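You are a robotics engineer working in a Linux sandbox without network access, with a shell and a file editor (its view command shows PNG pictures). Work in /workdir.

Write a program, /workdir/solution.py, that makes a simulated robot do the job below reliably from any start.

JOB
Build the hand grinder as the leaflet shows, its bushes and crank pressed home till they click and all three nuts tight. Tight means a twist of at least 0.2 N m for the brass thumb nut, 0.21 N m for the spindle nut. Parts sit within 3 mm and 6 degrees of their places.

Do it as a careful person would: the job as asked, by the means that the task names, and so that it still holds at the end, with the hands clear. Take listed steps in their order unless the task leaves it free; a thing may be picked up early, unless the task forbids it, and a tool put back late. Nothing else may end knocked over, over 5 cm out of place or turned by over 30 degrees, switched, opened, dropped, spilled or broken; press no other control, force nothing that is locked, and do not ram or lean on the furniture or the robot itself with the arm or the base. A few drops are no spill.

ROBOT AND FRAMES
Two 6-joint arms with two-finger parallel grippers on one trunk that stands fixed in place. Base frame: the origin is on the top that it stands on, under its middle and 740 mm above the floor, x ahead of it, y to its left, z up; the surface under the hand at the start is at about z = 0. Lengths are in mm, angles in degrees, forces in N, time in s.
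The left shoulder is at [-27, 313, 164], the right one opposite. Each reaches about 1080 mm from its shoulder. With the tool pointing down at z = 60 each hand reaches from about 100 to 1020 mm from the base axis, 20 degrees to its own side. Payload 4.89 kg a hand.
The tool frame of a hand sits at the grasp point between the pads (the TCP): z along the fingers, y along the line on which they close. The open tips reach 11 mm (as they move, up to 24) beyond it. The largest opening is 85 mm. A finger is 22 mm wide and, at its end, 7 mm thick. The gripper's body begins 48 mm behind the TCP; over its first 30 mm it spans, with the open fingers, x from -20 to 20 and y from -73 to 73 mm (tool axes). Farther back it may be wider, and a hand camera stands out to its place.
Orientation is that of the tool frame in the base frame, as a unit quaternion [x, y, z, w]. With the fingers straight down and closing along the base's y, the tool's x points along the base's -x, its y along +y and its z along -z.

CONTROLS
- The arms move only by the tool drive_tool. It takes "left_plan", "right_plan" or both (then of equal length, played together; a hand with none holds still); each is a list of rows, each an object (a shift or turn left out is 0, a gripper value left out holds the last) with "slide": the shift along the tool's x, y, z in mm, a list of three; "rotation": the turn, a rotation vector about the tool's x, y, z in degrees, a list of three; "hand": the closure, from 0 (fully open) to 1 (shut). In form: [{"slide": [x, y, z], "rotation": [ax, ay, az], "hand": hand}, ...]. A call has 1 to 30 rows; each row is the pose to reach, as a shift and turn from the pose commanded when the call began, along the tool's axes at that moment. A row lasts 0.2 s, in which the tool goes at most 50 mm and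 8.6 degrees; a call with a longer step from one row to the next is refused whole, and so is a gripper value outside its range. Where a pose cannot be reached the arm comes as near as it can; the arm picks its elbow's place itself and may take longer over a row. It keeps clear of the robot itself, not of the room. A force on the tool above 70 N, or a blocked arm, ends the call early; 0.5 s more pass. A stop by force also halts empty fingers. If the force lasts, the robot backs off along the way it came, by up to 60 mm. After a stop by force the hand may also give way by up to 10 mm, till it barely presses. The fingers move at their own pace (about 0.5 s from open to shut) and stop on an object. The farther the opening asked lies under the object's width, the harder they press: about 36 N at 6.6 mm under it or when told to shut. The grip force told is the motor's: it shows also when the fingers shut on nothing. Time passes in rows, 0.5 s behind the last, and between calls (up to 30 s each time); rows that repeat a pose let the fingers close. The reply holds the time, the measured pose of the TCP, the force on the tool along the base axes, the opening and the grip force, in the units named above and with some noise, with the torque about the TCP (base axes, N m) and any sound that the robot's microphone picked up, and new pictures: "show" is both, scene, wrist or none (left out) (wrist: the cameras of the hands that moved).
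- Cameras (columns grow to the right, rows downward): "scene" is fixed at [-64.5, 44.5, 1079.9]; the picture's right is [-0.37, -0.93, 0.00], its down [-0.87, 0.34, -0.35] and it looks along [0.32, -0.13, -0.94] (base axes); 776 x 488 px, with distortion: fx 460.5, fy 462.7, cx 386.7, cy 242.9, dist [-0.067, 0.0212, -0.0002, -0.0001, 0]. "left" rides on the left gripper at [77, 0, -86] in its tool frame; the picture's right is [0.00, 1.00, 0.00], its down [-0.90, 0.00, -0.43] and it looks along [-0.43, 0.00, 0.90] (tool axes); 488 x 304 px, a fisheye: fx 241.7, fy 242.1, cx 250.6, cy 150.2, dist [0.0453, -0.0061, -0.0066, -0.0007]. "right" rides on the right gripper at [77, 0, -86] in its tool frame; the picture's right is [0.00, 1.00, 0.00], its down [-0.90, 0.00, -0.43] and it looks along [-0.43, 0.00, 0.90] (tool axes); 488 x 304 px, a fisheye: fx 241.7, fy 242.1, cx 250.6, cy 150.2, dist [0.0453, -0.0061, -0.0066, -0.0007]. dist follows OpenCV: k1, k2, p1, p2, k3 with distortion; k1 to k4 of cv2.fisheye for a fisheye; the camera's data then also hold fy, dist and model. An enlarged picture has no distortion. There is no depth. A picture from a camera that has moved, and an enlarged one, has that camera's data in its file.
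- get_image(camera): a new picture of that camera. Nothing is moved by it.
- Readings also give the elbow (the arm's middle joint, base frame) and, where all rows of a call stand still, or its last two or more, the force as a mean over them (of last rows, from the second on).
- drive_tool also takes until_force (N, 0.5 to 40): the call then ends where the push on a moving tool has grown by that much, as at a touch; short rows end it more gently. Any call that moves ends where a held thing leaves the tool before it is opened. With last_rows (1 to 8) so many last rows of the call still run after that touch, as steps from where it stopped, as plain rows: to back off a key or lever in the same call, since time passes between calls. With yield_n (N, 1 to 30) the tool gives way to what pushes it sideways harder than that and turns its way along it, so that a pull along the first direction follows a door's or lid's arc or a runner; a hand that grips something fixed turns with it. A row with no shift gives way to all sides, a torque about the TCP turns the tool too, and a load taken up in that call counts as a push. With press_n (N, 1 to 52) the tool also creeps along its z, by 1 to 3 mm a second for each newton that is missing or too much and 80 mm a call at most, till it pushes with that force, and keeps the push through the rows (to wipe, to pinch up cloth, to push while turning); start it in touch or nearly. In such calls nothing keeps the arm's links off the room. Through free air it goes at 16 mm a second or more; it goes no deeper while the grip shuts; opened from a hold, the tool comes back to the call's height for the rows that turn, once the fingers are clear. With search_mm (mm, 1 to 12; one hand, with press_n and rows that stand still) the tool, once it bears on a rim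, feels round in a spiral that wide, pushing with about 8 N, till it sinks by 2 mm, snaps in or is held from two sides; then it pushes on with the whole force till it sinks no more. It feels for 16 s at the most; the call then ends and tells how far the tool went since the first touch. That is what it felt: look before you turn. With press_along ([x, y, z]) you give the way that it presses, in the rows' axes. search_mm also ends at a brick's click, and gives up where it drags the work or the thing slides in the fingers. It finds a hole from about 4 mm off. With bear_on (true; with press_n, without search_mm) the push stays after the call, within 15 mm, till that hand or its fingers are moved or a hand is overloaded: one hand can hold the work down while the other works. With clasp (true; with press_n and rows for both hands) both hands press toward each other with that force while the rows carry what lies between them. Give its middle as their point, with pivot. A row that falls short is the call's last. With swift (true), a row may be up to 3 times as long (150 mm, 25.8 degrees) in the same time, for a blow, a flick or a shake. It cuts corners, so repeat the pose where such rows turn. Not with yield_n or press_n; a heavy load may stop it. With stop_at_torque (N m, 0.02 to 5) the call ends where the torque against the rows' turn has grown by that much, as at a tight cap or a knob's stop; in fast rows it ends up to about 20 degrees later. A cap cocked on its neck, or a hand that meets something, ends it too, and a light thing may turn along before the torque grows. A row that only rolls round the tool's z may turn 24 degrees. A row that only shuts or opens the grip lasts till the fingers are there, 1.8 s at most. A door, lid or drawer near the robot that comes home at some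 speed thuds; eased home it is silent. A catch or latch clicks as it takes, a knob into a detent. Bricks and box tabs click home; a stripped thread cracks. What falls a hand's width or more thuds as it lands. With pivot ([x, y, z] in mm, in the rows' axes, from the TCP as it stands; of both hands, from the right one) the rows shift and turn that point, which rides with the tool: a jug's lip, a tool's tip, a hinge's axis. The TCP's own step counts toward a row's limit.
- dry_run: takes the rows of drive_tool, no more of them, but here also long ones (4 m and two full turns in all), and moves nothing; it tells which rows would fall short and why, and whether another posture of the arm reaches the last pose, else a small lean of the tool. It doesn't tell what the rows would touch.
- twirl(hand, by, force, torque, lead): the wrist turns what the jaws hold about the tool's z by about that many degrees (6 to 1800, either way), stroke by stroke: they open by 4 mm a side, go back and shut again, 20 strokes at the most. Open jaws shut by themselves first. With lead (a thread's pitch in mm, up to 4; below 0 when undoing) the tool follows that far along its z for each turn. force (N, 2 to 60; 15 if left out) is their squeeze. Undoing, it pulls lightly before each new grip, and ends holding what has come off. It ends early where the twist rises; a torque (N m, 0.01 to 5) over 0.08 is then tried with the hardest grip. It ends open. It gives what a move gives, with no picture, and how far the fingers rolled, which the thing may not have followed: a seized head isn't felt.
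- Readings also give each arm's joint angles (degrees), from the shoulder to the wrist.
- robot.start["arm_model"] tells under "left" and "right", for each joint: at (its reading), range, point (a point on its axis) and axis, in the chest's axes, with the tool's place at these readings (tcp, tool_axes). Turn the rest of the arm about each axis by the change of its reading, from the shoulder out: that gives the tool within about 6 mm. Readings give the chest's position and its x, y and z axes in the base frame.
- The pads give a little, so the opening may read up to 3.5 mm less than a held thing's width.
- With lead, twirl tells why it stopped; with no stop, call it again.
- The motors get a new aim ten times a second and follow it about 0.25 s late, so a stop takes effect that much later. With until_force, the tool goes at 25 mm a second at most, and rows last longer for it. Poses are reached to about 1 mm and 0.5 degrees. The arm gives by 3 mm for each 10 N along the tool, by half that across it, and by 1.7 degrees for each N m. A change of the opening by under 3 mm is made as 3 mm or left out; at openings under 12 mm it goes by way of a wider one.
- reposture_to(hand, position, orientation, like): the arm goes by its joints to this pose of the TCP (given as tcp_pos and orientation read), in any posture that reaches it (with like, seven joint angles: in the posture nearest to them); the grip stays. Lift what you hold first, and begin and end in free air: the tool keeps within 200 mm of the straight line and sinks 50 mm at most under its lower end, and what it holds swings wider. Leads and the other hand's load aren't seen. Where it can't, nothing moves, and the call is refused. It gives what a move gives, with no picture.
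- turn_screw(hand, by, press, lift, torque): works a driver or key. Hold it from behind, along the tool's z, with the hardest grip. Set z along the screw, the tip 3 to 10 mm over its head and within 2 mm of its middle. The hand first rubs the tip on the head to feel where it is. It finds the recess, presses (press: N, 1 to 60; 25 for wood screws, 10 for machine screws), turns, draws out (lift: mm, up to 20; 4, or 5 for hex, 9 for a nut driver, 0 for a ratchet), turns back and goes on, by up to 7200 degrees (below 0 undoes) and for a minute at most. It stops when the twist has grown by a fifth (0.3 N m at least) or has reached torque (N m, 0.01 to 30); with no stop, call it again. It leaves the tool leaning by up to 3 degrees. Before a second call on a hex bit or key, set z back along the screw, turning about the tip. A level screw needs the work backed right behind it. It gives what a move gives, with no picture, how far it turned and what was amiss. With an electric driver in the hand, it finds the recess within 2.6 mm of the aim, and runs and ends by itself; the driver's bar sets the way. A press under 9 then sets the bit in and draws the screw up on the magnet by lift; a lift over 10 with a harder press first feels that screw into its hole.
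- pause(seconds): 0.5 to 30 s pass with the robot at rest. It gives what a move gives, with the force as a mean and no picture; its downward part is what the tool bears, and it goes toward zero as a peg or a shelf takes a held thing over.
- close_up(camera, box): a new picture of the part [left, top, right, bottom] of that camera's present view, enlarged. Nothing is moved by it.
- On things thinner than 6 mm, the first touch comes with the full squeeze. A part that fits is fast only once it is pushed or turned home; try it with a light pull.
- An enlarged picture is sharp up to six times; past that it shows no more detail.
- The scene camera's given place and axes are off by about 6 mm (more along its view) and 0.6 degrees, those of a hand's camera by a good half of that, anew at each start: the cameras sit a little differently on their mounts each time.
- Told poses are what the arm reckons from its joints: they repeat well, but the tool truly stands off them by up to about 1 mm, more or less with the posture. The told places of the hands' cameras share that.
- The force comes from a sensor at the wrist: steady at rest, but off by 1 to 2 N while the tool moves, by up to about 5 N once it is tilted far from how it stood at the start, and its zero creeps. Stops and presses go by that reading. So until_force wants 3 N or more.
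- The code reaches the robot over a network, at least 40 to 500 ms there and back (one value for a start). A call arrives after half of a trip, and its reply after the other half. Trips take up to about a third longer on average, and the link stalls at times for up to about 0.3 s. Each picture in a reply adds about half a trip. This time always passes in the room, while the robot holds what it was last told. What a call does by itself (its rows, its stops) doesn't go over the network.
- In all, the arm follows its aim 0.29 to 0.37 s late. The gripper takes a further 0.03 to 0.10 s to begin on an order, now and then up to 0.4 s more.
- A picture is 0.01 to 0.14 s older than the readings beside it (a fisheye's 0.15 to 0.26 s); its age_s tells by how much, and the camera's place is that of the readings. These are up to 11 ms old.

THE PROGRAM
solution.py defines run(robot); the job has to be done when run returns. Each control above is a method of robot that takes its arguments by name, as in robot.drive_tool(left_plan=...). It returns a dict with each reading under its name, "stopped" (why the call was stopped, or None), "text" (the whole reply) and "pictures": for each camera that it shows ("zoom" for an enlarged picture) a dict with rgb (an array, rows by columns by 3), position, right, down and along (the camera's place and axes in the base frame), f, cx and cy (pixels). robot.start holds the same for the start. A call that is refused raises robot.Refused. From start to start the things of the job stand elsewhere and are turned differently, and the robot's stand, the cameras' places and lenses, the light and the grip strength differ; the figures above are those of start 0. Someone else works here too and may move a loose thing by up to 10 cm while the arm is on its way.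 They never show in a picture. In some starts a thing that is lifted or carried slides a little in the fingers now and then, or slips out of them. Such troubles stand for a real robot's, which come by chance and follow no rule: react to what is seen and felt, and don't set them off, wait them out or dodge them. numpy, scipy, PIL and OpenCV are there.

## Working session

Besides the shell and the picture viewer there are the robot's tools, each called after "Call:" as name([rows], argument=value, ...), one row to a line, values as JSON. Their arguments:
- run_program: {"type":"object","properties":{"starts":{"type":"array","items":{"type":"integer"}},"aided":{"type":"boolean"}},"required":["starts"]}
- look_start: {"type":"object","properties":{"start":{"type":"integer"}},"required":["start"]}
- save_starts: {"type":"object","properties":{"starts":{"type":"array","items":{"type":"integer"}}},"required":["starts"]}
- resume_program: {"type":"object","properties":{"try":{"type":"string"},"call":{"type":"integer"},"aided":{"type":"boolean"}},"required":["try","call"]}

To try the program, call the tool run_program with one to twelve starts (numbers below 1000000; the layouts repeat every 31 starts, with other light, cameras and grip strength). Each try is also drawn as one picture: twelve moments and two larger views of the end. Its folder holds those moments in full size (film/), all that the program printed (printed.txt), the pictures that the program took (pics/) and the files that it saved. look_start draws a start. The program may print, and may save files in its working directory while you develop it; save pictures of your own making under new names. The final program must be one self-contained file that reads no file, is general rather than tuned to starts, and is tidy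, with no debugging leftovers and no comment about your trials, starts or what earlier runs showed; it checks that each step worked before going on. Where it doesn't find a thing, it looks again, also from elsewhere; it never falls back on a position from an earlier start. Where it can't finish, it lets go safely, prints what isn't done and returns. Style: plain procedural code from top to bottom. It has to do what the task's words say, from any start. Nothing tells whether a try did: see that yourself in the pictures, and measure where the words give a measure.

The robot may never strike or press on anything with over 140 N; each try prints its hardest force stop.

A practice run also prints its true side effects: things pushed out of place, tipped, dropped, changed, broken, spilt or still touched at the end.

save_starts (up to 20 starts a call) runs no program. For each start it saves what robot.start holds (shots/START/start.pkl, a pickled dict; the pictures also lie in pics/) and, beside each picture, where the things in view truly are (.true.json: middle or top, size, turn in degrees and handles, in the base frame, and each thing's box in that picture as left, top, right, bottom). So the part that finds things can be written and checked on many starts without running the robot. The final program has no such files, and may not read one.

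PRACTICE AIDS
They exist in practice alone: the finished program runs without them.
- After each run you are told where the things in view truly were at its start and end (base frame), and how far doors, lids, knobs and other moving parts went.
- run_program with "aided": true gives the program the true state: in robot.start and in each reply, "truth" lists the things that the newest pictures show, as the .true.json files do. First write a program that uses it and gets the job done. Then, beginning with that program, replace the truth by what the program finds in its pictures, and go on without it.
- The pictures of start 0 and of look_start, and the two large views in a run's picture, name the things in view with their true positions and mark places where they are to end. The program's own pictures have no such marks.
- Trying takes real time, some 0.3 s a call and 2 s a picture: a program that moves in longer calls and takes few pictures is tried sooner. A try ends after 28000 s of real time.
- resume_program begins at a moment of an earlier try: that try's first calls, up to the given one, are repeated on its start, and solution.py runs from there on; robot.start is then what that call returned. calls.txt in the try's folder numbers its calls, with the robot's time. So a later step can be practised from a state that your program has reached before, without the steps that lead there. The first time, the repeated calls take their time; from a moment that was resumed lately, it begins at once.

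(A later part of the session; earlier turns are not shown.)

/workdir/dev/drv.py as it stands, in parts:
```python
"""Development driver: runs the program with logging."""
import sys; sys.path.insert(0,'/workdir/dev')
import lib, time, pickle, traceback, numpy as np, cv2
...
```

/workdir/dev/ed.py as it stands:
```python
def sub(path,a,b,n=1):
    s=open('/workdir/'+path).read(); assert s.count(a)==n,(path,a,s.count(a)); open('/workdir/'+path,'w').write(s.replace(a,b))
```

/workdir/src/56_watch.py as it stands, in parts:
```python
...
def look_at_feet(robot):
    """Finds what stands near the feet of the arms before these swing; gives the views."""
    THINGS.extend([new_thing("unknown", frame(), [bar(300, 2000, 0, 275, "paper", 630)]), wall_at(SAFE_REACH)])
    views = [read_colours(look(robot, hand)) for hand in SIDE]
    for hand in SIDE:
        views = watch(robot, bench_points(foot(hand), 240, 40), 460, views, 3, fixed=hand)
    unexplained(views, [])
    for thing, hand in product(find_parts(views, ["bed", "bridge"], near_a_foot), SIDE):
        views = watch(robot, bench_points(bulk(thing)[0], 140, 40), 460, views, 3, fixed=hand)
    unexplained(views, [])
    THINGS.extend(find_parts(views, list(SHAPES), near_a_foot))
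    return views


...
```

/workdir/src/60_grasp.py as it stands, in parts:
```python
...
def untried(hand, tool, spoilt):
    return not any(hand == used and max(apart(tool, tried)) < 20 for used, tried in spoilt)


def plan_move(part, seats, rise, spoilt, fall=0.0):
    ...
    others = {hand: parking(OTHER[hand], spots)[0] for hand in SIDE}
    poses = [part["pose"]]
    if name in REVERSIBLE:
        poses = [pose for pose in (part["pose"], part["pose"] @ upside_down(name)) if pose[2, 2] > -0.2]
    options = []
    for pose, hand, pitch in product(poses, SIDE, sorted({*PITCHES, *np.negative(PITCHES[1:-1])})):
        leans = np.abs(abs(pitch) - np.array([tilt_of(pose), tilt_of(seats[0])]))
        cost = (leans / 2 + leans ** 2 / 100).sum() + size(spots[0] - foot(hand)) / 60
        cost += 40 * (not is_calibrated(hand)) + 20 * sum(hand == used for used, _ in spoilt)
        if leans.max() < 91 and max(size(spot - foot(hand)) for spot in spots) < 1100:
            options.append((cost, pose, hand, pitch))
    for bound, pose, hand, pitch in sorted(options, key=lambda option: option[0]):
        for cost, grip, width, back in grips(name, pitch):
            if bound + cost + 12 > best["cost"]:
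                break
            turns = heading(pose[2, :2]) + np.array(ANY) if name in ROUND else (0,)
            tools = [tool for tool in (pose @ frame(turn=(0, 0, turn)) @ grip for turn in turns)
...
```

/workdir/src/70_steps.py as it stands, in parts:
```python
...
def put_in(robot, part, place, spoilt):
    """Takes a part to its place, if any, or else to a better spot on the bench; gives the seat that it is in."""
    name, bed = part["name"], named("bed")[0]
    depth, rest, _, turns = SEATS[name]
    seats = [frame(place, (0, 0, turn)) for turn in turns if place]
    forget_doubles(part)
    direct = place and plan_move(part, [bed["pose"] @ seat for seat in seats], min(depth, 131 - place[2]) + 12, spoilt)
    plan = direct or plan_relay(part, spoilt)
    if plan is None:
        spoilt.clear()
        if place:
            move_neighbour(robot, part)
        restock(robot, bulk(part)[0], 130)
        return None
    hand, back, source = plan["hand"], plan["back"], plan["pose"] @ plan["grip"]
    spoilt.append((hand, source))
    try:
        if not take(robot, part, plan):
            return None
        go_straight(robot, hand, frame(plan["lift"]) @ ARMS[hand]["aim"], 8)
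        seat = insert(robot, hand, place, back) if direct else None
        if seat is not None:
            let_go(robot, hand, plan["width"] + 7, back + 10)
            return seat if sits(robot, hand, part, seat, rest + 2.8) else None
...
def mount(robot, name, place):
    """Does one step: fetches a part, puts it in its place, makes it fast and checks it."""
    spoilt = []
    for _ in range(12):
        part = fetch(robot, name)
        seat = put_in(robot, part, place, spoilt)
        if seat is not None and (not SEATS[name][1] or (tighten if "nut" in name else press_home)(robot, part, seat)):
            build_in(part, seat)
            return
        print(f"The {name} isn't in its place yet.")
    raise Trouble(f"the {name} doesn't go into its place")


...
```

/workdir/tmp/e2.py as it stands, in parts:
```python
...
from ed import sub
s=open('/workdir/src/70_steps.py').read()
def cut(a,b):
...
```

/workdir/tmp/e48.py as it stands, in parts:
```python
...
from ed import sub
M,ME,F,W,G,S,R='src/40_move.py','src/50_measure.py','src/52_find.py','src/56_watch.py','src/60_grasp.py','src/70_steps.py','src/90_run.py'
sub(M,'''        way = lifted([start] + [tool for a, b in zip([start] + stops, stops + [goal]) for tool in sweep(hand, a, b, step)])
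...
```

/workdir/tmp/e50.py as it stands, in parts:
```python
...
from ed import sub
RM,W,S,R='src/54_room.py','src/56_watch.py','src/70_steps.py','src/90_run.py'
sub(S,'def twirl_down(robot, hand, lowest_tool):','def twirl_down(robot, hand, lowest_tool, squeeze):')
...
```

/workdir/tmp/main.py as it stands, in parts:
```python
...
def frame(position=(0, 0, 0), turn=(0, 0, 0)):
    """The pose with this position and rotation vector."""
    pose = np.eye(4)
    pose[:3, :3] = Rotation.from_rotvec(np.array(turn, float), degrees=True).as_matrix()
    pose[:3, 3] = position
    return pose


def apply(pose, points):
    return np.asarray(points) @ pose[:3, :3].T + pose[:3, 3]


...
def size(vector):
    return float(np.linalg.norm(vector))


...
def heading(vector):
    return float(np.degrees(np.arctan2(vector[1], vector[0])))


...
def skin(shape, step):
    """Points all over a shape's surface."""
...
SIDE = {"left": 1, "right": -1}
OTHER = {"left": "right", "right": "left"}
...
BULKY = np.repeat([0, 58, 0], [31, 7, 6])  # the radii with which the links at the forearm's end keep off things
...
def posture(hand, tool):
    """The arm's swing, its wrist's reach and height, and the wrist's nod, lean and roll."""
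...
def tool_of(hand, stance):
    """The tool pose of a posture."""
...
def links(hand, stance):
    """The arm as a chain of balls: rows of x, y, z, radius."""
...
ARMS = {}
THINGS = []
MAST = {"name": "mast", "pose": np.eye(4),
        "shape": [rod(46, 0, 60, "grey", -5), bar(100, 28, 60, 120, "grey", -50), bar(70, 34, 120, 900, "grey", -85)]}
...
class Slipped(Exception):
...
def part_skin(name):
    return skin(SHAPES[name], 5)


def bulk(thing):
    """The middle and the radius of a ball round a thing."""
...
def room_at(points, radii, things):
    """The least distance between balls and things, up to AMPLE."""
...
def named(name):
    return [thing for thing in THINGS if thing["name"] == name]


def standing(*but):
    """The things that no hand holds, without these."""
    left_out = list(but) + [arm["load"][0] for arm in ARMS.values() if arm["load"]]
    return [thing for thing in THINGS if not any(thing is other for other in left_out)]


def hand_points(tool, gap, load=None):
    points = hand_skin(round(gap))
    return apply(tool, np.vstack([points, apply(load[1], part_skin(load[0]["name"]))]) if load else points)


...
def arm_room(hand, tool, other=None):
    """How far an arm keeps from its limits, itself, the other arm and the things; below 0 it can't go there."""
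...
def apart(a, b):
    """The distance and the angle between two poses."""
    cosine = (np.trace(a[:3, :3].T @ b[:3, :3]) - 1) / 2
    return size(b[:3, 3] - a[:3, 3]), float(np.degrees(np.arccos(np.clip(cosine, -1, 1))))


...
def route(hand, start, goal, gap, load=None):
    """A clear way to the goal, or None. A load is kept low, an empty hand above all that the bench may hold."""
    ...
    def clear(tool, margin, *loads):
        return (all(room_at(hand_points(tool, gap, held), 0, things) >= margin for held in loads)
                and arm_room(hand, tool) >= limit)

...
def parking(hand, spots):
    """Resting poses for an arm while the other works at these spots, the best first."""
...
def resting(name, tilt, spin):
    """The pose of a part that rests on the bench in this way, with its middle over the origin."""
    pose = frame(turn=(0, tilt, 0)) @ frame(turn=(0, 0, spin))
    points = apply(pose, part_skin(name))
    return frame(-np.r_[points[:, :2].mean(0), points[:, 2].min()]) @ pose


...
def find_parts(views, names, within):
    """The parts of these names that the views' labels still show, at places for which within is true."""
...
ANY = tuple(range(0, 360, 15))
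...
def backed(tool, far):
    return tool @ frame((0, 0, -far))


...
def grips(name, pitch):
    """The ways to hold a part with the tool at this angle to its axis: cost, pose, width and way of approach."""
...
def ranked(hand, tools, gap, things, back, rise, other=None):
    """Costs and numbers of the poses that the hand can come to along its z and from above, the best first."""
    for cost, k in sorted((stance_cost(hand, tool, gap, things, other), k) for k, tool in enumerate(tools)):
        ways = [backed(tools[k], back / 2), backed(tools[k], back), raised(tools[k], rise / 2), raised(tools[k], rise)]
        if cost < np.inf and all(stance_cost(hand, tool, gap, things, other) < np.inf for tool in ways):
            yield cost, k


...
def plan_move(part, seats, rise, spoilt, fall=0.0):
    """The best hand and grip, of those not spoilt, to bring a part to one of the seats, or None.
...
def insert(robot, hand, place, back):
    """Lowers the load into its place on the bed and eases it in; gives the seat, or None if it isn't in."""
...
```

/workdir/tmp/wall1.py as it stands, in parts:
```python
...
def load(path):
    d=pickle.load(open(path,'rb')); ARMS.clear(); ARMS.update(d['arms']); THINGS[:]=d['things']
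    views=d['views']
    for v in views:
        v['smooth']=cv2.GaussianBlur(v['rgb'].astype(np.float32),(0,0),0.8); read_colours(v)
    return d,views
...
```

```bash
cd /workdir; python - <<'EOF'
import sys; sys.path.insert(0,'/workdir/dev')
from ed import sub
sub('src/56_watch.py','''    THINGS.extend(find_parts(views, list(SHAPES), near_a_foot))
    return views
''','''    for thing in find_parts(views, list(SHAPES), near_a_foot):
        name, pose = thing["name"], thing["pose"]
        if name in ("crank", "pillar"):  # they stand on a block, which isn't known yet
            spot = (*apply(pose, part_skin(name).mean(0))[:2], RACK_TOP + 2)
            thing["pose"] = frame(spot) @ resting(name, 0, heading(pose[:2, 0]))
        THINGS.append(thing)
    return views
''')
EOF
grep -n "mount(flange" runs/052_start24/log.txt; awk '/mount\(flange/{c++} c==2' runs/052_start24/log.txt | grep -v "measure(\|confirm(\|inspect\|watch(" | cut -c1-260 | head -70
```

```text
348:[654 1473s] mount(flange [46 0 83]) 
412:[752 1631s] mount(flange [46 0 107.30]) 
[752 1631s] mount(flange [46 0 107.30]) 
[760 1650s]  plan_move(flange(613.2,-142.1,0.0 t0.0 y0)s0.75 [24] 35.70 []) -> plan[left c198 w34 b32 pitch50 tool(604.4,-148.7,24.7 t130.0 y37)]   
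[764 1661s]  take(flange(613.2,-142.1,0.0 t0.0 y0)s0.75 plan[left c198 w34 b32 pitch50 tool(604.4,-148.7,24.7 t130.0 y37)]) -> False gap 45.5   !1 travels failed, first l(584.8,-163.4,45.3 t130.0 y37)
[771 1678s]  plan_move(flange(613.1,-142.1,0.2 t0.0 y0)s0.74 [24] 35.70 [[left (604.4,-148.7,24.7 t130.0 y37)]]) -> plan[left c228 w34 b32 pitch50 tool(604.0,-148.2,24.8 t130.0 y-146)]   
[775 1688s]  take(flange(613.1,-142.1,0.2 t0.0 y0)s0.74 plan[left c228 w34 b32 pitch50 tool(604.0,-148.2,24.8 t130.0 y-146)]) -> False gap 45.5   !1 travels failed, first l(583.5,-161.7,45.4 t130.0 y-146)
[782 1704s]  plan_move(flange(613.1,-142.1,-0.0 t0.0 y0)s0.75 [24] 35.70 [[left (604.4,-148.7,24.7 t130.0 y37)] [left (604.0,-148.2,24.8 t130.0 y-146)]]) -> None   
[782 1704s]   plan_move(flange(613.1,-142.1,-0.0 t0.0 y0)s0.75 [48] 30 [[left (604.4,-148.7,24.7 t130.0 y37)] [left (604.0,-148.2,24.8 t130.0 y-146)]] 0) -> None   
[782 1704s]   plan_drag(flange(613.1,-142.1,-0.0 t0.0 y0)s0.75 [[left (604.4,-148.7,24.7 t130.0 y37)] [left (604.0,-148.2,24.8 t130.0 y-146)]]) -> None  cpu3 
[782 1704s]  plan_relay(flange(613.1,-142.1,-0.0 t0.0 y0)s0.75 [[left (604.4,-148.7,24.7 t130.0 y37)] [left (604.0,-148.2,24.8 t130.0 y-146)]]) -> None  cpu5 
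[782 1704s]  move_neighbour(flange(613.1,-142.1,-0.0 t0.0 y0)s0.75) 
[782 1704s]  move_neighbour -> None   
[782 1704s]  restock([613, -142, 4] 130) 
[790 1722s]   take_stock(2views [613, -142, 4] 150 []) -> []   
[790 1722s]  restock -> []   
[797 1738s]  plan_move(flange(613.0,-142.3,-0.0 t0.0 y0)s0.75 [24] 35.70 []) -> plan[left c197 w34 b32 pitch50 tool(604.4,-149.0,24.6 t130.0 y38)]   
[801 1748s]  take(flange(613.0,-142.3,-0.0 t0.0 y0)s0.75 plan[left c197 w34 b32 pitch50 tool(604.4,-149.0,24.6 t130.0 y38)]) -> False gap 45.5   !1 travels failed, first l(585.1,-164.2,45.2 t130.0 y38)
[808 1765s]  plan_move(flange(613.2,-142.2,0.1 t0.0 y0)s0.75 [24] 35.70 [[left (604.4,-149.0,24.6 t130.0 y38)]]) -> plan[left c242 w34 b32 pitch50 tool(603.7,-147.7,24.8 t130.0 y-150)]   
[812 1776s]  take(flange(613.2,-142.2,0.1 t0.0 y0)s0.75 plan[left c242 w34 b32 pitch50 tool(603.7,-147.7,24.8 t130.0 y-150)]) -> False gap 45.5   !1 travels failed, first l(582.4,-159.9,45.3 t130.0 y-150)
[819 1792s]  plan_move(flange(613.1,-142.2,-0.0 t0.0 y0)s0.74 [24] 35.70 [[left (604.4,-149.0,24.6 t130.0 y38)] [left (603.7,-147.7,24.8 t130.0 y-150)]]) -> None   
[819 1792s]   plan_move(flange(613.1,-142.2,-0.0 t0.0 y0)s0.74 [48] 30 [[left (604.4,-149.0,24.6 t130.0 y38)] [left (603.7,-147.7,24.8 t130.0 y-150)]] 0) -> None   
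[819 1792s]   plan_drag(flange(613.1,-142.2,-0.0 t0.0 y0)s0.74 [[left (604.4,-149.0,24.6 t130.0 y38)] [left (603.7,-147.7,24.8 t130.0 y-150)]]) -> None  cpu3 
[819 1792s]  plan_relay(flange(613.1,-142.2,-0.0 t0.0 y0)s0.74 [[left (604.4,-149.0,24.6 t130.0 y38)] [left (603.7,-147.7,24.8 t130.0 y-150)]]) -> None  cpu5 
[819 1792s]  move_neighbour(flange(613.1,-142.2,-0.0 t0.0 y0)s0.74) 
[819 1792s]  move_neighbour -> None   
[819 1792s]  restock([613, -142, 4] 130) 
[827 1811s]   take_stock(2views [613, -142, 4] 150 []) -> []   
[827 1811s]  restock -> []   
[835 1827s]  plan_move(flange(613.1,-142.2,0.1 t0.0 y0)s0.76 [24] 35.70 []) -> plan[left c199 w34 b32 pitch50 tool(604.9,-149.5,24.8 t130.0 y42)]   
[839 1838s]  take(flange(613.1,-142.2,0.1 t0.0 y0)s0.76 plan[left c199 w34 b32 pitch50 tool(604.9,-149.5,24.8 t130.0 y42)]) -> False gap 45.5   !1 travels failed, first l(586.6,-165.9,45.4 t130.0 y42)
[846 1855s]  plan_move(flange(612.9,-142.0,0.1 t0.0 y0)s0.74 [24] 35.70 [[left (604.9,-149.5,24.8 t130.0 y42)]]) -> plan[left c238 w34 b32 pitch50 tool(603.6,-147.9,24.7 t130.0 y-148)]   
[850 1865s]  take(flange(612.9,-142.0,0.1 t0.0 y0)s0.74 plan[left c238 w34 b32 pitch50 tool(603.6,-147.9,24.7 t130.0 y-148)]) -> False gap 45.5   !1 travels failed, first l(582.9,-160.9,45.3 t130.0 y-148)
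[857 1882s]  plan_move(flange(613.3,-142.1,0.0 t0.0 y0)s0.73 [24] 35.70 [[left (604.9,-149.5,24.8 t130.0 y42)] [left (603.6,-147.9,24.7 t130.0 y-148)]]) -> None   
[857 1882s]   plan_move(flange(613.3,-142.1,0.0 t0.0 y0)s0.73 [48] 30 [[left (604.9,-149.5,24.8 t130.0 y42)] [left (603.6,-147.9,24.7 t130.0 y-148)]] 0) -> None   
[857 1882s]   plan_drag(flange(613.3,-142.1,0.0 t0.0 y0)s0.73 [[left (604.9,-149.5,24.8 t130.0 y42)] [left (603.6,-147.9,24.7 t130.0 y-148)]]) -> None  cpu3 
[857 1882s]  plan_relay(flange(613.3,-142.1,0.0 t0.0 y0)s0.73 [[left (604.9,-149.5,24.8 t130.0 y42)] [left (603.6,-147.9,24.7 t130.0 y-148)]]) -> None  cpu5 
[857 1882s]  move_neighbour(flange(613.3,-142.1,0.0 t0.0 y0)s0.73) 
[857 1882s]  move_neighbour -> None   
[857 1882s]  restock([613, -142, 4] 130) 
[865 1900s]   take_stock(2views [613, -142, 4] 150 []) -> []   
[865 1900s]  restock -> []   
[872 1915s]  plan_move(flange(613.2,-142.1,0.1 t0.0 y0)s0.74 [24] 35.70 []) -> plan[left c197 w34 b32 pitch50 tool(604.6,-148.9,24.8 t130.0 y38)]   
[876 1926s]  take(flange(613.2,-142.1,0.1 t0.0 y0)s0.74 plan[left c197 w34 b32 pitch50 tool(604.6,-148.9,24.8 t130.0 y38)]) -> False gap 45.5   !1 travels failed, first l(585.3,-164.0,45.4 t130.0 y38)
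[883 1943s]  plan_move(flange(613.1,-142.3,0.1 t0.0 y0)s0.75 [24] 35.70 [[left (604.6,-148.9,24.8 t130.0 y38)]]) -> plan[left c221 w34 b32 pitch38 tool(608.1,-145.7,26.5 t142.0 y-146)]   
[896 1979s]  take(flange(613.1,-142.3,0.1 t0.0 y0)s0.75 plan[left c221 w34 b32 pitch38 tool(608.1,-145.7,26.5 t142.0 y-146)]) -> True gap 34.1 cpu9 
[897 1981s]  insert(left [46 0 107.30] 32) 
[897 1981s]   bring(left [24] 32 35.70) -> None  cpu34  !5 travels failed, first l(259.7,244.1,169.9 t142.0 y-127)
[897 1981s]  insert -> None  cpu34 
[897 1981s]  set_down(left 32 [48]) 
[902 2019s]   refit_load(left) -> True moved [-0.3  0.1  0.3] turned [ 0.2  0.1 -1.5] gap 33.2 (213.1,-7.0,32.4 t1.1 y-149) true[213.0, -8.0, 36.0] tilt1 yaw-105.0 z[32.0, 41.0]  
[905 2024s]   sink(left (215.6,-0.3,29.7 t141.9 y62) 4) -> -2.67   
[907 2026s]  set_down -> True   
[915 2040s]  plan_move(flange(213.0,-6.1,-0.0 t0.0 y0)s0.83 [24] 35.70 [[left (604.6,-148.9,24.8 t130.0 y38)] [left (608.1,-145.7,26.5 t142.0 y-146)]]) -> plan[right c68 w34 b24 pitch0 tool(213.0,-6.1,24.6 t180.0 y-147)]   
[926 2060s]  take(flange(213.0,-6.1,-0.0 t0.0 y0)s0.83 plan[right c68 w34 b24 pitch0 tool(213.0,-6.1,24.6 t180.0 y-147)]) -> True gap 33.2  
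[927 2062s]  insert(right [46 0 107.30] 24) 
[932 2068s]   refit_load(right) -> True moved [ 0.   0.4 -0.1] turned [-0.  -0.5  0. ] gap 33.2 (263.6,249.1,142.7 t0.6 y33) true[264.0, 249.0, 146.0] tilt0 yaw-73.0 z[142.0, 151.0]  
[935 2074s]   sink(right (264.4,248.7,131.9 t179.8 y-114) 8) -> 0.20   
[935 2074s]  insert -> (46.0,0.0,107.3 t0.0 y135)   
[939 2077s]   height_over(right flange(264.5,249.6,107.4 t0.2 y34)s0.83 (46.0,0.0,107.3 t0.0 y135)) -> 0.95 true[265.0, 249.0, 111.0] tilt0 yaw-72.0 z[107.0, 115.0]  
[939 2077s] mount -> None  cpu121 
[939 2077s] mount(spindle nut [46 0 115.30]) 
[945 2084s]  plan_move(spindle nut(105.3,-98.9,-0.1 t0.0 y0)s0.95 [24] 27.70 []) -> plan[right c47 w30.6 b32 pitch0 tool(105.3,-98.9,27.1 t180.0 y-109)]  cpu8 
[954 2105s]  take(spindle nut(105.3,-98.9,-0.1 t0.0 y0)s0.95 plan[right c47 w30.6 b32 pitch0 tool(105.3,-98.9,27.1 t180.0 y-109)]) -> True gap 30.8  
[955 2106s]  insert(right [46 0 115.30] 32) 
[961 2116s]   refit_load(right) -> True moved [0.2 0.6 0. ] turned [-0.1  0.5  0. ] gap 30.8 (263.1,248.6,142.8 t0.6 y-11) true[264.0, 248.0, 151.0] tilt1 yaw-176.0 z[143.0, 158.0]  
[964 2120s]    drive_tool right {'until_force': 4} p=[264.9, 249.0, 149.6] F=[0.8, -0.7, 1.9] T=[0.14, -0.01, 0.02] gap=30.8 ["stopped in row 4 (right hand): the force on the tool changed by as much as was asked; the commanded pose now lies on the row's line, 
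[964 2120s]   sink(right (264.2,248.7,142.5 t179.6 y-121) 4) -> 7.11   
[964 2120s]  insert -> (46.0,0.0,115.3 t0.0 y90)   
[968 2123s]   height_over(right spindle nut(264.7,249.2,122.3 t0.1 y-11)s0.95 (46.0,0.0,115.3 t0.0 y90)) -> 7.28 true[264.0, 249.0, 130.0] tilt0 yaw-176.0 z[123.0, 138.0]  
[968 2123s]  tighten(spindle nut(263.6,248.8,122.4 t0.1 y-12)s0.95 (46.0,0.0,115.3 t0.0 y90)) 
[973 2128s]   height_over(right spindle nut(263.6,248.8,122.4 t0.1 y-12)s0.95 (46.0,0.0,115.3 t0.0 y90)) -> 7.64 true[264.0, 249.0, 130.0] tilt0 yaw-176.0 z[123.0, 138.0]  
```

```bash
cd /workdir; cat > tmp/f24.py <<'EOF'
import sys; sys.path.insert(0,'/workdir/dev')
from lib import *
import lib
d=pickle.load(open('/workdir/runs/052_start24/c752.pkl','rb')); ARMS.update(d['arms']); THINGS[:]=d['things']
part=[t for t in named('flange')][0]; part['pose']=frame((613.1,-142.1,0))
for t in THINGS:
    m,r=bulk(t)
    if size(m[:2]-(613,-142))<r+260: print(t['name'],np.round(m),round(r),[(np.round(p['half']),p['high']) for p in t['shape'][:1]])
things=standing(part)
for hand in SIDE:
    other=parking(OTHER[hand],[part['pose'][:3,3]])[0]
    for pitch in (0,12,-12,25,-25,38,-38,50,-50,62,-62):
        row=''
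        for cost,grip,width,back in grips('flange',pitch)[:1]:
            for turn in ANY:
                tool=part['pose']@frame(turn=(0,0,turn))@grip
                pts=hand_points(tool,width+12); room=room_at(pts,0,things); free=arm_room(hand,tool,other)
                ok=any(ranked(hand,[tool],width+12,things,back,50,other))
                row+='#' if ok else 'h' if room<0.3 else 'a' if free<0 else 'w'
        print(hand,pitch,row)
EOF
python tmp/f24.py; ls runs/052_start24/ | head -5
```

```text
unknown [610. 294. 138.] 2741 [(array([ 300, 1000]), 275)]
wall [806.   0. 750.] 2138 [(array([ 100, 2000]), 1500)]
leaflet [581. 115. 127.] 258 [(array([143, 214]), 3)]
leaflet [651. 117. 127.] 258 [(array([143, 214]), 3)]
rack [ 440. -144.   18.] 130 [(array([124,  35]), 22.0)]
crank [ 437. -233.   50.] 42 [(array([11, 11]), 20.8)]
double gear [ 657. -331.   24.] 57 [(array([5., 5.]), 17)]
flange [ 613. -142.    4.] 24 [(array([17., 17.]), 7.1)]
double gear [ 731. -125.   34.] 57 [(array([5., 5.]), 17)]
clutter [ 668. -312.   13.] 39 [(array([28., 24.]), np.float64(26.0))]
left 0 hhhhhhhhhhhhhhhhhhhhhhhh
left 12 hhhhhhhhhhhhhhhhhhhhhhhh
left -12 hhhhaaaaahhhhhhhhhhhhhhh
left 25 hhhhhhhhhhhhhhhahhhhhhhh
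left -25 hhhaaaaaahhhhhhhhhhhhhhh
left 38 hhhhhhhhhhhhhhhaaaaahhhh
left -38 hhhaaaaahhhhhhhhhhhhhhhh
left 50 hhhhhhhhhhhhhh#aaaahhhhh
left -50 hh#aaaahhhhhhhhhhhhhhhhh
left 62 hhhhhhhhhhhhhha#waahhhhh
left -62 hhawwaahhhhhhhhhhhhhhhhh
right 0 hhhhhhhhhhhhhhhhhhhhhhhh
right 12 hhhhhhhhhhhhhhhhhhhhhhhh
right -12 hhhhaaaaahhhhhhhhhhhhhhh
right 25 hhhhhhhhhhhhhhhahhhhhhhh
right -25 hhhaaaaaahhhhhhhhhhhhhhh
right 38 hhhhhhhhhhhhhhhaaaaahhhh
right -38 hhhaaaaahhhhhhhhhhhhhhhh
right 50 hhhhhhhhhhhhhhaaaaahhhhh
right -50 hhaaaaahhhhhhhhhhhhhhhhh
right 62 hhhhhhhhhhhhhhaaaaahhhhh
right -62 hhaaaaahhhhhhhhhhhhhhhhh
c1026.pkl
c1059.pkl
c219.pkl
c265.pkl
c308.pkl
```

View /workdir/shots/24/pics/000_scene.png

```text
The path /workdir/shots/24/pics/000_scene.png does not exist. Please provide a valid path.
```

Call:
look_start(start=24)

```text
t: 0.0
left_tcp_pos: [477.9, 368.6, 274.0]
left_orientation: [0.0, 1.0, 0.0, 0.0]
left_wrist_force: [0.0, 0.0, 0.0]
left_ft_torque: [0.0, 0.0, 0.0]
left_finger_gap: 85.1
left_grip_force: 0.0
left_joint angles: [-11.5, -11.9, 0.0, 111.2, 99.4, 90.0, -11.5]
left_elbow: [-23.9, 395.8, 580.0]
right_tcp_pos: [554.7, -83.6, 316.8]
right_orientation: [0.0, 1.0, 0.0, 0.001]
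right_wrist_force: [0.0, 0.0, 0.0]
right_ft_torque: [0.0, 0.0, 0.0]
right_finger_gap: 85.1
right_grip_force: 0.1
right_joint angles: [21.3, 12.4, 0.0, 80.6, 93.0, 90.0, 21.3]
right_elbow: [143.0, -379.9, 579.1]
chest position: [-0.2, -0.1, 164.1]
chest axes: [[1.0, 0.0, 0.0], [0.0, 1.0, 0.0], [0.0, 0.0, 1.0]]
pictures: runs/057_start24/pics/000_scene.png, runs/057_start24/pics/000_right.png, runs/057_start24/pics/000_left.png
```

View /workdir/runs/057_start24/pics/000_scene.png

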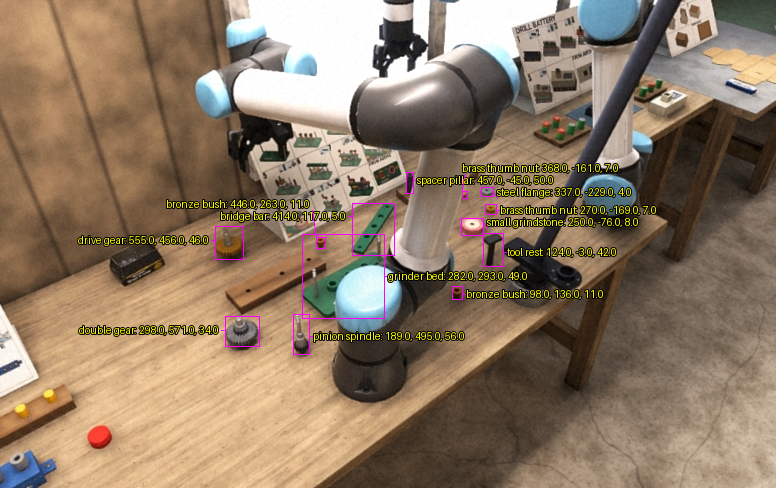

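View /workdir/runs/057_start24/pics/000_right.png

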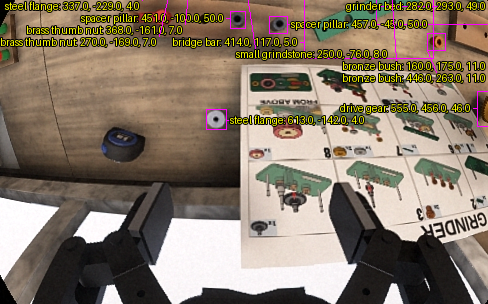

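```bash
cd /workdir; cat > tmp/f24.py <<'EOF'
import sys; sys.path.insert(0,'/workdir/dev')
from lib import *
import lib
d=pickle.load(open('/workdir/runs/052_start24/c752.pkl','rb')); ARMS.update(d['arms']); THINGS[:]=d['things']
part=[t for t in named('flange')][0]; part['pose']=frame((613.1,-142.1,0))
THINGS[:]=[t for t in THINGS if t['name']!='double gear']
named('wall')[0]['pose'][0,3]=748
things=standing(part)
for hand in SIDE:
    other=parking(OTHER[hand],[part['pose'][:3,3]])[0]
    for pitch in (-12,25,-25,38,-38,50,-50,62):
        row=''
        for cost,grip,width,back in grips('flange',pitch)[:1]:
            for turn in ANY:
                tool=part['pose']@frame(turn=(0,0,turn))@grip
                pts=hand_points(tool,width+12); room=room_at(pts,0,things); free=arm_room(hand,tool,other)
                if room>0.3:
                    st=posture(hand,tool); balls=links(hand,st)
                    w=min((room_at(balls[4:, :3], np.maximum(balls[:, 3], BULKY)[4:], [t])-3,t['name']) for t in standing()+[MAST])
                    row+=f" {turn}:{free:.0f}/{w[1][:4]}{w[0]:.0f}"
                    if free>0:
                        b=backed(tool,back); row+='R' if route(hand,tool_of(hand,np.array([SIDE[hand]*-35,420,610,0,0,0])),b,46) else 'x'
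        print(hand,pitch,row)
print([ (np.round(bulk(t)[0]),t['shape'][0]['high']) for t in named('clutter')])
EOF
python tmp/f24.py; grep -c "plan_move(flange" runs/052_start55/log.txt; grep -c "flange isn't" runs/051_start24/printed.txt
```

```text
left -12  60:-58/leaf-58 75:-57/leaf-57 90:-52/leaf-52 105:-49/leaf-49 120:-45/leaf-45
left 25  225:-39/leaf-39
left -25  45:-39/leaf-39 60:-61/leaf-61 75:-60/leaf-60 90:-52/leaf-52 105:-41/leaf-41 120:-45/wall-45
left 38  225:-10/leaf-10 240:-43/leaf-43 255:-41/leaf-41 270:-12/leaf-50 285:-64/leaf-61
left -38  45:-10/leaf-10 60:-43/leaf-43 75:-41/leaf-41 90:-12/leaf-50 105:-64/leaf-61
left 50  210:16/leaf16x 225:-1/leaf-1 240:-10/leaf-10 255:-10/leaf-7 270:-98/leaf-28
left -50  30:16/leaf16x 45:-1/leaf-1 60:-10/leaf-10 75:-10/leaf-7 90:-98/leaf-28
left 62  210:-4/cran-4 225:10/leaf10x 240:2/unkn2R 255:-81/unkn-23 270:-181/unkn-32
right -12  60:-9/unkn-9 75:-13/unkn-13 90:-14/unkn-14 105:-13/unkn-13 120:-8/unkn-8
right 25  225:-37/unkn-37
right -25  45:-37/unkn-37 60:-51/unkn-51 75:-60/unkn-60 90:-63/unkn-63 105:-59/unkn-59 120:-50/unkn-50
right 38  225:-30/unkn-30 240:-47/unkn-47 255:-74/unkn-74 270:-104/unkn-104 285:-98/unkn-98
right -38  45:-30/unkn-30 60:-47/unkn-47 75:-74/unkn-74 90:-104/unkn-104 105:-98/unkn-98
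right 50  210:-44/unkn-44 225:-36/unkn-36 240:-21/unkn-21 255:-55/unkn-55 270:-102/unkn-102
right -50  30:-44/unkn-44 45:-36/unkn-36 60:-21/unkn-21 75:-55/unkn-55 90:-102/unkn-102
right 62  210:-69/unkn-69 225:-94/unkn-94 240:-74/unkn-74 255:-46/unkn-46 270:-101/unkn-101
[(array([  -4., -568.,   31.]), np.float64(62.0)), (array([ 260., 1116.,   31.]), np.float64(62.0)), (array([ 404., -826.,   25.]), np.float64(50.0)), (array([ 380., 1291.,   19.]), np.float64(38.0)), (array([ 556., 1204.,   43.]), np.float64(86.0)), (array([ 510., -807.,   13.]), np.float64(26.0)), (array([596., 956.,  13.]), np.float64(26.0)), (array([ 648., -792.,   31.]), np.float64(62.0)), (array([668., 652.,  25.]), np.float64(50.0)), (array([ 668., -312.,   13.]), np.float64(26.0)), (array([ 708., 1172.,   31.]), np.float64(62.0))]
0
10
```

```bash
cd /workdir; cat > tmp/tall.py <<'EOF'
import sys; sys.path.insert(0,'/workdir/dev')
from lib import *
rows=[]
for r in sorted(glob.glob('/workdir/runs/052_*')+glob.glob('/workdir/runs/048_*')+glob.glob('/workdir/runs/04[67]_*')):
    fs=sorted(glob.glob(f'{r}/c[0-9]*.pkl'),key=lambda f:int(f.split('/c')[-1][:-4]))
    if not fs: continue
    d=pickle.load(open(fs[0],'rb')); THINGS[:]=d['things']; bed=named('bed')[0]['pose'][1,3]
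    lf=np.mean([l['pose'][1,3] for l in named('leaflet')])
    s=[]
    for t in named('clutter'):
        p=apply(t['pose'],skin(t['shape'],10)); h=t['shape'][0]['high']
        if h>70:
            k=np.abs(p[:,1]-bed).argmin(); s.append(f"(x{p[k,0]:.0f} dy{p[k,1]-bed:.0f} h{h:.0f})")
    rows.append((int(r.split('start')[1])%31,f"bed {bed:.0f} leaf {lf:.0f} "+' '.join(s)))
for k,s in sorted(rows): print(k,s[:200])
EOF
python tmp/tall.py
```

```text
0 bed -50 leaf -44 (x32 dy-734 h103) (x393 dy-874 h110) (x649 dy782 h86)
0 bed -50 leaf -44 (x51 dy-714 h110) (x199 dy819 h86) (x393 dy-874 h110) (x618 dy740 h98) (x673 dy-818 h74) (x748 dy1 h110)
0 bed -50 leaf -44 (x679 dy766 h110) (x647 dy-786 h110)
1 bed -119 leaf -156 (x709 dy747 h98)
1 bed -119 leaf -156 (x741 dy747 h110)
1 bed -119 leaf -160 (x497 dy736 h74)
2 bed -564 leaf -644 (x358 dy-800 h98) (x683 dy800 h158)
2 bed -564 leaf -644 (x612 dy828 h170) (x482 dy1113 h74)
3 bed -28 leaf -104 (x663 dy760 h86) (x676 dy-1020 h86)
3 bed -28 leaf -104 (x693 dy760 h110)
3 bed -28 leaf -108 (x551 dy702 h74)
4 bed -46 leaf -212 (x535 dy683 h98)
4 bed -46 leaf -212 (x553 dy674 h110)
5 bed 159 leaf 244 (x674 dy-796 h74) (x753 dy789 h74)
5 bed 161 leaf 248 (x447 dy-901 h74) (x727 dy771 h98) (x620 dy-765 h110)
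6 bed 74 leaf 60 (x717 dy754 h110) (x818 dy0 h134)
6 bed 74 leaf 64 (x295 dy794 h110) (x443 dy-878 h74) (x530 dy749 h110) (x733 dy817 h74)
7 bed 105 leaf 64 (x129 dy-645 h110) (x199 dy812 h74) (x317 dy-853 h74) (x638 dy744 h86) (x716 dy-86 h98)
8 bed -7 leaf -32 (x370 dy-754 h74) (x729 dy923 h74)
8 bed -7 leaf -36 (x782 dy-810 h110)
9 bed -39 leaf 60 
9 bed -39 leaf 60 (x755 dy811 h110) (x772 dy-279 h167) (x772 dy-863 h94)
10 bed -69 leaf -40 (x44 dy-755 h110) (x108 dy-833 h86) (x335 dy-819 h110) (x732 dy-126 h110)
11 bed 92 leaf 56 (x10 dy-629 h110) (x715 dy736 h110)
11 bed 93 leaf 56 (x51 dy-673 h110) (x709 dy735 h110) (x756 dy-208 h74)
12 bed 30 leaf 112 (x643 dy798 h98) (x651 dy-782 h86)
13 bed -163 leaf -64 (x93 dy-550 h110) (x229 dy924 h74) (x461 dy-753 h110) (x543 dy951 h110) (x758 dy-688 h122)
13 bed -169 leaf -64 (x81 dy-531 h98) (x461 dy-755 h110) (x523 dy908 h110)
14 bed 24 leaf 44 (x681 dy796 h110)
15 bed 139 leaf 248 (x275 dy823 h74) (x533 dy767 h86) (x729 dy-807 h98)
16 bed 33 leaf 120 (x87 dy-629 h110) (x747 dy-757 h122) (x780 dy-1093 h110)
16 bed 34 leaf 116 
17 bed -38 leaf 68 (x69 dy-686 h72) (x817 dy-754 h110) (x749 dy754 h110)
18 bed -23 leaf -4 (x552 dy682 h98) (x626 dy-743 h86)
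18 bed -24 leaf -4 (x689 dy756 h110) (x729 dy-844 h110)
19 bed 9 leaf -92 (x30 dy-705 h74) (x675 dy731 h74) (x758 dy-93 h86)
19 bed 9 leaf -92 (x739 dy723 h110) (x628 dy-827 h74)
20 bed -21 leaf -80 (x24 dy-672 h86) (x677 dy753 h74)
21 bed 107 leaf 40 (x21 dy-719 h74) (x393 dy-935 h74) (x711 dy721 h110)
22 bed -49 leaf -64 
23 bed 96 leaf 56 (x99 dy-692 h110) (x469 dy672 h122) (x681 dy-900 h98)
24 bed 277 leaf 112 (x172 dy-727 h98) (x327 dy-913 h74) (x400 dy-990 h86) (x701 dy655 h110)
24 bed 294 leaf 116 (x603 dy718 h86)
25 bed -1 leaf 24 (x345 dy-807 h74) (x716 dy-19 h110) (x682 dy-0 h98)
26 bed -27 leaf 32 (x82 dy-637 h98) (x249 dy847 h86) (x567 dy807 h86) (x627 dy-757 h86) (x679 dy886 h86)
27 bed -147 leaf -184 (x229 dy871 h74) (x386 dy-849 h86) (x449 dy854 h74) (x720 dy-180 h98)
27 bed -147 leaf -184 (x328 dy-803 h98) (x633 dy823 h110) (x637 dy-743 h86)
29 bed 1 leaf -52 
```

```bash
cd /workdir; grep -n "spoilt" src/*.py | cut -c1-170; python - <<'EOF'
import sys; sys.path.insert(0,'/workdir/dev')
from ed import sub
sub('src/60_grasp.py','''    return not any(hand == used and max(apart(tool, tried)) < 20 for used, tried in spoilt)
''','''    """Whether a grip differs enough from the spoilt ones, each a hand, a pose and how far to keep from that."""
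    return not any(hand == used and max(apart(tool, tried)) < far for used, tried, far in spoilt)
''')
sub('src/60_grasp.py','for used, _ in spoilt)','for used, _, _ in spoilt)')
sub('src/70_steps.py','        spoilt.clear()\n','        spoilt[:] = [(hand, tool, far / 2) for hand, tool, far in spoilt if far > 10]\n')
sub('src/70_steps.py','spoilt.append((hand, source))','spoilt.append((hand, source, 20))')
sub('src/70_steps.py','''    for _ in range(12):
        part = fetch''','''    for _ in range(20):
        part = fetch''')
EOF
sed -n '/^\[407 /,/^\[470 /p' runs/052_start55/log.txt | grep -v "measure(" | cut -c1-300 | head -30; sed -n 425,436p runs/052_start55/calls.txt | cut -c1-200
printf "import sys; sys.path.insert(0,'/workdir/dev')\nimport drv,x1\ndef run(robot): drv.run(robot,x1.peg)\n" > solution.py
```

```text
src/60_grasp.py:94:def untried(hand, tool, spoilt):
src/60_grasp.py:95:    return not any(hand == used and max(apart(tool, tried)) < 20 for used, tried in spoilt)
src/60_grasp.py:98:def plan_move(part, seats, rise, spoilt, fall=0.0):
src/60_grasp.py:99:    """The best hand and grip, of those not spoilt, to bring a part to one of the seats, or None.
src/60_grasp.py:113:        cost += 40 * (not is_calibrated(hand)) + 20 * sum(hand == used for used, _ in spoilt)
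src/60_grasp.py:122:                     if abs(tool[2, 1]) < 0.2 and tool[2, 2] < 0.1 and untried(hand, tool, spoilt)]
src/60_grasp.py:173:def plan_drag(part, spoilt):
src/60_grasp.py:179:        tools = [tool for tool in tools if untried(hand, tool, spoilt)]
src/60_grasp.py:190:def plan_relay(part, spoilt):
src/60_grasp.py:195:        plan = places and plan_move(part, places, 30, spoilt, 7 * (0 < tilt < 180))
src/60_grasp.py:198:    return plan_drag(part, spoilt)
src/70_steps.py:457:def put_in(robot, part, place, spoilt):
src/70_steps.py:463:    direct = place and plan_move(part, [bed["pose"] @ seat for seat in seats], min(depth, 131 - place[2]) + 12, spoilt)
src/70_steps.py:464:    plan = direct or plan_relay(part, spoilt)
src/70_steps.py:466:        spoilt.clear()
src/70_steps.py:472:    spoilt.append((hand, source))
src/70_steps.py:489:        spoilt.pop()
src/70_steps.py:495:    spoilt = []
src/70_steps.py:498:        seat = put_in(robot, part, place, spoilt)
src/70_steps.py:523:    spoilt, count = [], len(in_the_way())
src/70_steps.py:528:            put_in(robot, part, None, spoilt)
[407 722s]   height_over(left double gear(274.2,278.6,20.4 t0.2 y20)s0.95 (0.0,0.0,20.2 t0.0 y120)) -> 0.23 true[274.0, 279.0, 54.0] tilt0 yaw-154.0 z[20.0, 88.0]  
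[407 722s] mount -> None  cpu10 
[407 722s] mount(pillar [92 0 14.40]) 
[407 722s]  inspect(pillar(456.5,-45.5,20.0 t0.0 y10)s0.73) 
[417 739s]   confirm(2views pillar(456.5,-45.5,20.0 t0.0 y10)s0.73) -> True pillar(457.6,-44.9,22.0 t0.0 y0)s0.69 true[457.0, -45.0, 50.0] tilt0 yaw-96.0 z[22.0, 78.0]  
[417 739s]  inspect -> pillar(457.6,-44.9,22.0 t0.0 y0)s0.69   
[417 739s]  plan_move(pillar(457.6,-44.9,22.0 t0.0 y0)s0.69 [24] 95 []) -> plan[right c42 w18 b48 pitch0 tool(457.6,-44.9,76.4 t180.0 y-101)]  cpu9 
[430 772s]  take(pillar(457.6,-44.9,22.0 t0.0 y0)s0.69 plan[right c42 w18 b48 pitch0 tool(457.6,-44.9,76.4 t180.0 y-101)]) -> True gap 18.1  
[431 774s]  insert(right [92 0 14.40] 48) 
[436 780s]   refit_load(right) -> True moved [ 12.1  -0.  -16.4] turned [ 0.1  0.4 -0. ] gap 17.7 (250.6,177.8,126.4 t0.2 y-25) true[254.0, 183.0, 131.0] tilt2 yaw-109.0 z[102.0, 159.0]  
[443 800s]   look_from_side(right) -> 1views   
[445 800s]   refit_load(right 1views) -> True moved [12.2 -0.1 16.2] turned [ 0.   0.5 -0. ] gap 17.7 (250.6,177.8,93.5 t0.3 y-25) true[254.0, 183.0, 130.0] tilt2 yaw-109.0 z[102.0, 159.0]  
[447 804s]    drive_tool right {'until_force': 8} p=[263.3, 197.9, 158.7] F=[0.2, 0.3, -1.0] T=[-0.04, 0.01, -0.02] gap=17.7 ["stopped in row 6 (right hand): the force on the tool changed by as much as was asked; the commanded pose now lies on the row's line, as far along as the tool got"] 
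[447 804s]   sink(right (264.0,198.1,85.2 t179.7 y-126) 8) -> 73.51   
[448 806s]   drive_tool right {'press_n': 4} p=[263.8, 197.9, 158.4] F=[-0.6, 0.5, 2.1] T=[-0.03, 0.01, -0.02] gap=17.7 [] 
[449 809s]   drive_tool right {'press_n': 6} p=[264.2, 198.0, 158.3] F=[-0.6, 0.7, 6.7] T=[-0.23, 0.05, -0.03] gap=17.7 [] 
[450 812s]   drive_tool right {'press_n': 8} p=[264.2, 198.0, 158.4] F=[-0.8, 1.6, 7.0] T=[-0.19, -0.14, -0.02] gap=17.7 [] 
[451 815s]   drive_tool right {'press_n': 10} p=[264.1, 198.2, 158.3] F=[0.8, 0.0, 8.6] T=[-0.12, 0.05, -0.01] gap=17.7 [] 
[455 819s]   look_from_side(right) -> []   
[457 819s]   refit_load(right []) -> True moved [  3.5   0.4 -12.5] turned [ 0.5  9.7 -0.8] gap 17.7 (255.9,184.8,122.0 t9.6 y-10) true[259.0, 193.0, 146.0] tilt4 yaw-94.0 z[118.0, 175.0]  
[459 824s]    drive_tool right {'until_force': 8} p=[259.6, 193.2, 159.6] F=[-0.3, 0.8, 0.0] T=[0.0, -0.07, -0.05] gap=17.7 ["stopped in row 6 (right hand): the force on the tool changed by as much as was asked; the commanded pose now lies on the row's line, as far along as the tool got"] 
[459 824s]   sink(right (260.0,193.6,74.5 t170.0 y-112) 8) -> 85.06   
[460 837s]   drive_tool right {'press_n': 8, 'search_mm': 4} p=[258.6, 189.6, 80.0] F=[0.2, -0.2, -1.6] T=[0.07, 0.04, -0.02] gap=17.7 ['the right tool went since the first touch: [-1.1, -3.7, -79.8]'] 
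[462 839s]    drive_tool right {'until_force': 4} p=[258.5, 189.6, 77.1] F=[-0.5, 0.2, 0.0] T=[0.05, -0.09, -0.03] gap=17.7 ["stopped in row 3 (right hand): the force on the tool changed by as much as was asked; the commanded pose now lies on the row's line, as far along as the tool got"] 
[462 839s]   sink(right (258.6,189.6,74.5 t170.0 y-112) 4) -> 2.56   
[463 842s]   drive_tool right {'press_n': 4} p=[258.6, 189.4, 77.1] F=[-0.5, 1.1, 2.8] T=[-0.13, -0.04, -0.04] gap=17.7 [] 
[464 845s]   drive_tool right {'press_n': 6} p=[258.7, 189.3, 77.1] F=[-1.0, -0.8, 7.3] T=[-0.06, 0.0, -0.03] gap=17.7 [] 
[465 847s]   drive_tool right {'press_n': 8} p=[258.7, 189.3, 77.0] F=[-1.2, -0.1, 6.1] T=[-0.13, -0.05, -0.05] gap=17.3 [] 
[466 850s]   drive_tool right {'press_n': 10} p=[258.8, 189.5, 76.9] F=[-1.6, -1.9, 9.6] T=[-0.05, -0.17, -0.07] gap=17.3 [] 
425 764.1 s dry_run
426 766.2 s dry_run
427 766.4 s close_up
428 767.7 s drive_tool
429 770.2 s drive_tool
430 772.0 s drive_tool
431 773.8 s drive_tool
432 775.8 s dry_run
433 780.2 s drive_tool
434 780.3 s close_up
435 780.7 s close_up
436 781.4 s get_image
```

Call:
resume_program(try="052_start55", call=430, aided=true)

```text
start 55: the program ran to its end; ended at 786 s after 16 calls; force stops 0; side effects: hg pillar0 is still touched; picture: runs/058_start55/film.png
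truly, at the start (base frame, mm): grinder bed middle [282.0, 293.0, 49.0], turned -89.0 degrees; drive gear middle [555.0, 456.0, 46.0], turned 75.0 degrees; double gear middle [298.0, 571.0, 34.0], turned -175.0 degrees; pinion spindle middle [189.0, 495.0, 56.0], turned -38.0 degrees; spacer pillar middle [457.0, -45.0, 50.0], turned -96.0 degrees; spacer pillar middle [451.0, -100.0, 50.0], turned -96.0 degrees; bridge bar middle [414.0, 117.0, 5.0], turned 118.0 degrees; steel flange middle [337.0, -229.0, 4.0], turned -105.0 degrees; small grindstone middle [250.0, -76.0, 8.0], turned 67.0 degrees; steel flange middle [613.0, -142.0, 4.0], turned 37.0 degrees; tool rest middle [124.0, -3.0, 42.0], turned -98.0 degrees; bronze bush middle [160.0, 175.0, 11.0], turned -64.0 degrees; bronze bush middle [98.0, 136.0, 11.0], turned 84.0 degrees; bronze bush middle [446.0, 263.0, 11.0], turned -66.0 degrees; brass thumb nut middle [368.0, -161.0, 7.0], turned -99.0 degrees; brass thumb nut middle [270.0, -169.0, 7.0], turned -34.0 degrees
truly, at the end (base frame, mm): grinder bed middle [265.0, 280.0, 49.0], turned -100.0 degrees; drive gear middle [555.0, 456.0, 46.0], turned 75.0 degrees; double gear middle [274.0, 279.0, 54.0], turned -154.0 degrees; pinion spindle middle [266.0, 233.0, 76.0], turned -77.0 degrees; spacer pillar middle [437.0, -25.0, 70.0], turned -86.0 degrees; spacer pillar middle [451.0, -100.0, 50.0], turned -96.0 degrees; bridge bar middle [414.0, 117.0, 5.0], turned 118.0 degrees; steel flange middle [337.0, -229.0, 4.0], turned -105.0 degrees; small grindstone middle [250.0, -76.0, 8.0], turned 67.0 degrees; steel flange middle [613.0, -142.0, 4.0], turned 37.0 degrees; tool rest middle [124.0, -3.0, 42.0], turned -98.0 degrees; bronze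 bush middle [282.0, 324.0, 27.0], turned 89.0 degrees; bronze bush middle [274.0, 278.0, 27.0], turned -106.0 degrees; brass thumb nut middle [368.0, -161.0, 7.0], turned -99.0 degrees; brass thumb nut middle [270.0, -169.0, 7.0], turned -34.0 degrees; spindle nut middle [105.0, -99.0, 8.0], turned -164.0 degrees
before [456.4, -45.2, 76.6] [-0.2, 0.6, 0.3] [-0.09, -0.06, -0.02] 18.1
[('spacer pillar', [456.0, -45.0, 50.0], 0), ('spacer pillar', [451.0, -100.0, 50.0], 0)]
[-0.9, 0.4, -1.3] [-0.04, -0.12, -0.03]
24 [456.2, -45.5, 99.8] [-0.7, 0.7, -1.3] [-0.09, -0.11, -0.01] 17.3
[('spacer pillar', [457.0, -45.0, 54.0], 1), ('spacer pillar', [451.0, -100.0, 50.0], 0)]
40 [456.0, -45.4, 116.0] [-0.5, 0.4, -0.6] [-0.04, -0.07, -0.03] 17.3
[('spacer pillar', [457.0, -45.0, 70.0], 1), ('spacer pillar', [451.0, -100.0, 50.0], 0)]
aside [436.5, -26.0, 116.5] [-0.4, -0.1, -0.9] [0.02, -0.07, -0.02] 17.3
[('spacer pillar', [437.0, -25.0, 70.0], 1), ('spacer pillar', [451.0, -100.0, 50.0], 0)]
todo 12 robot 786s real 231s cpu 1s pics 0
```

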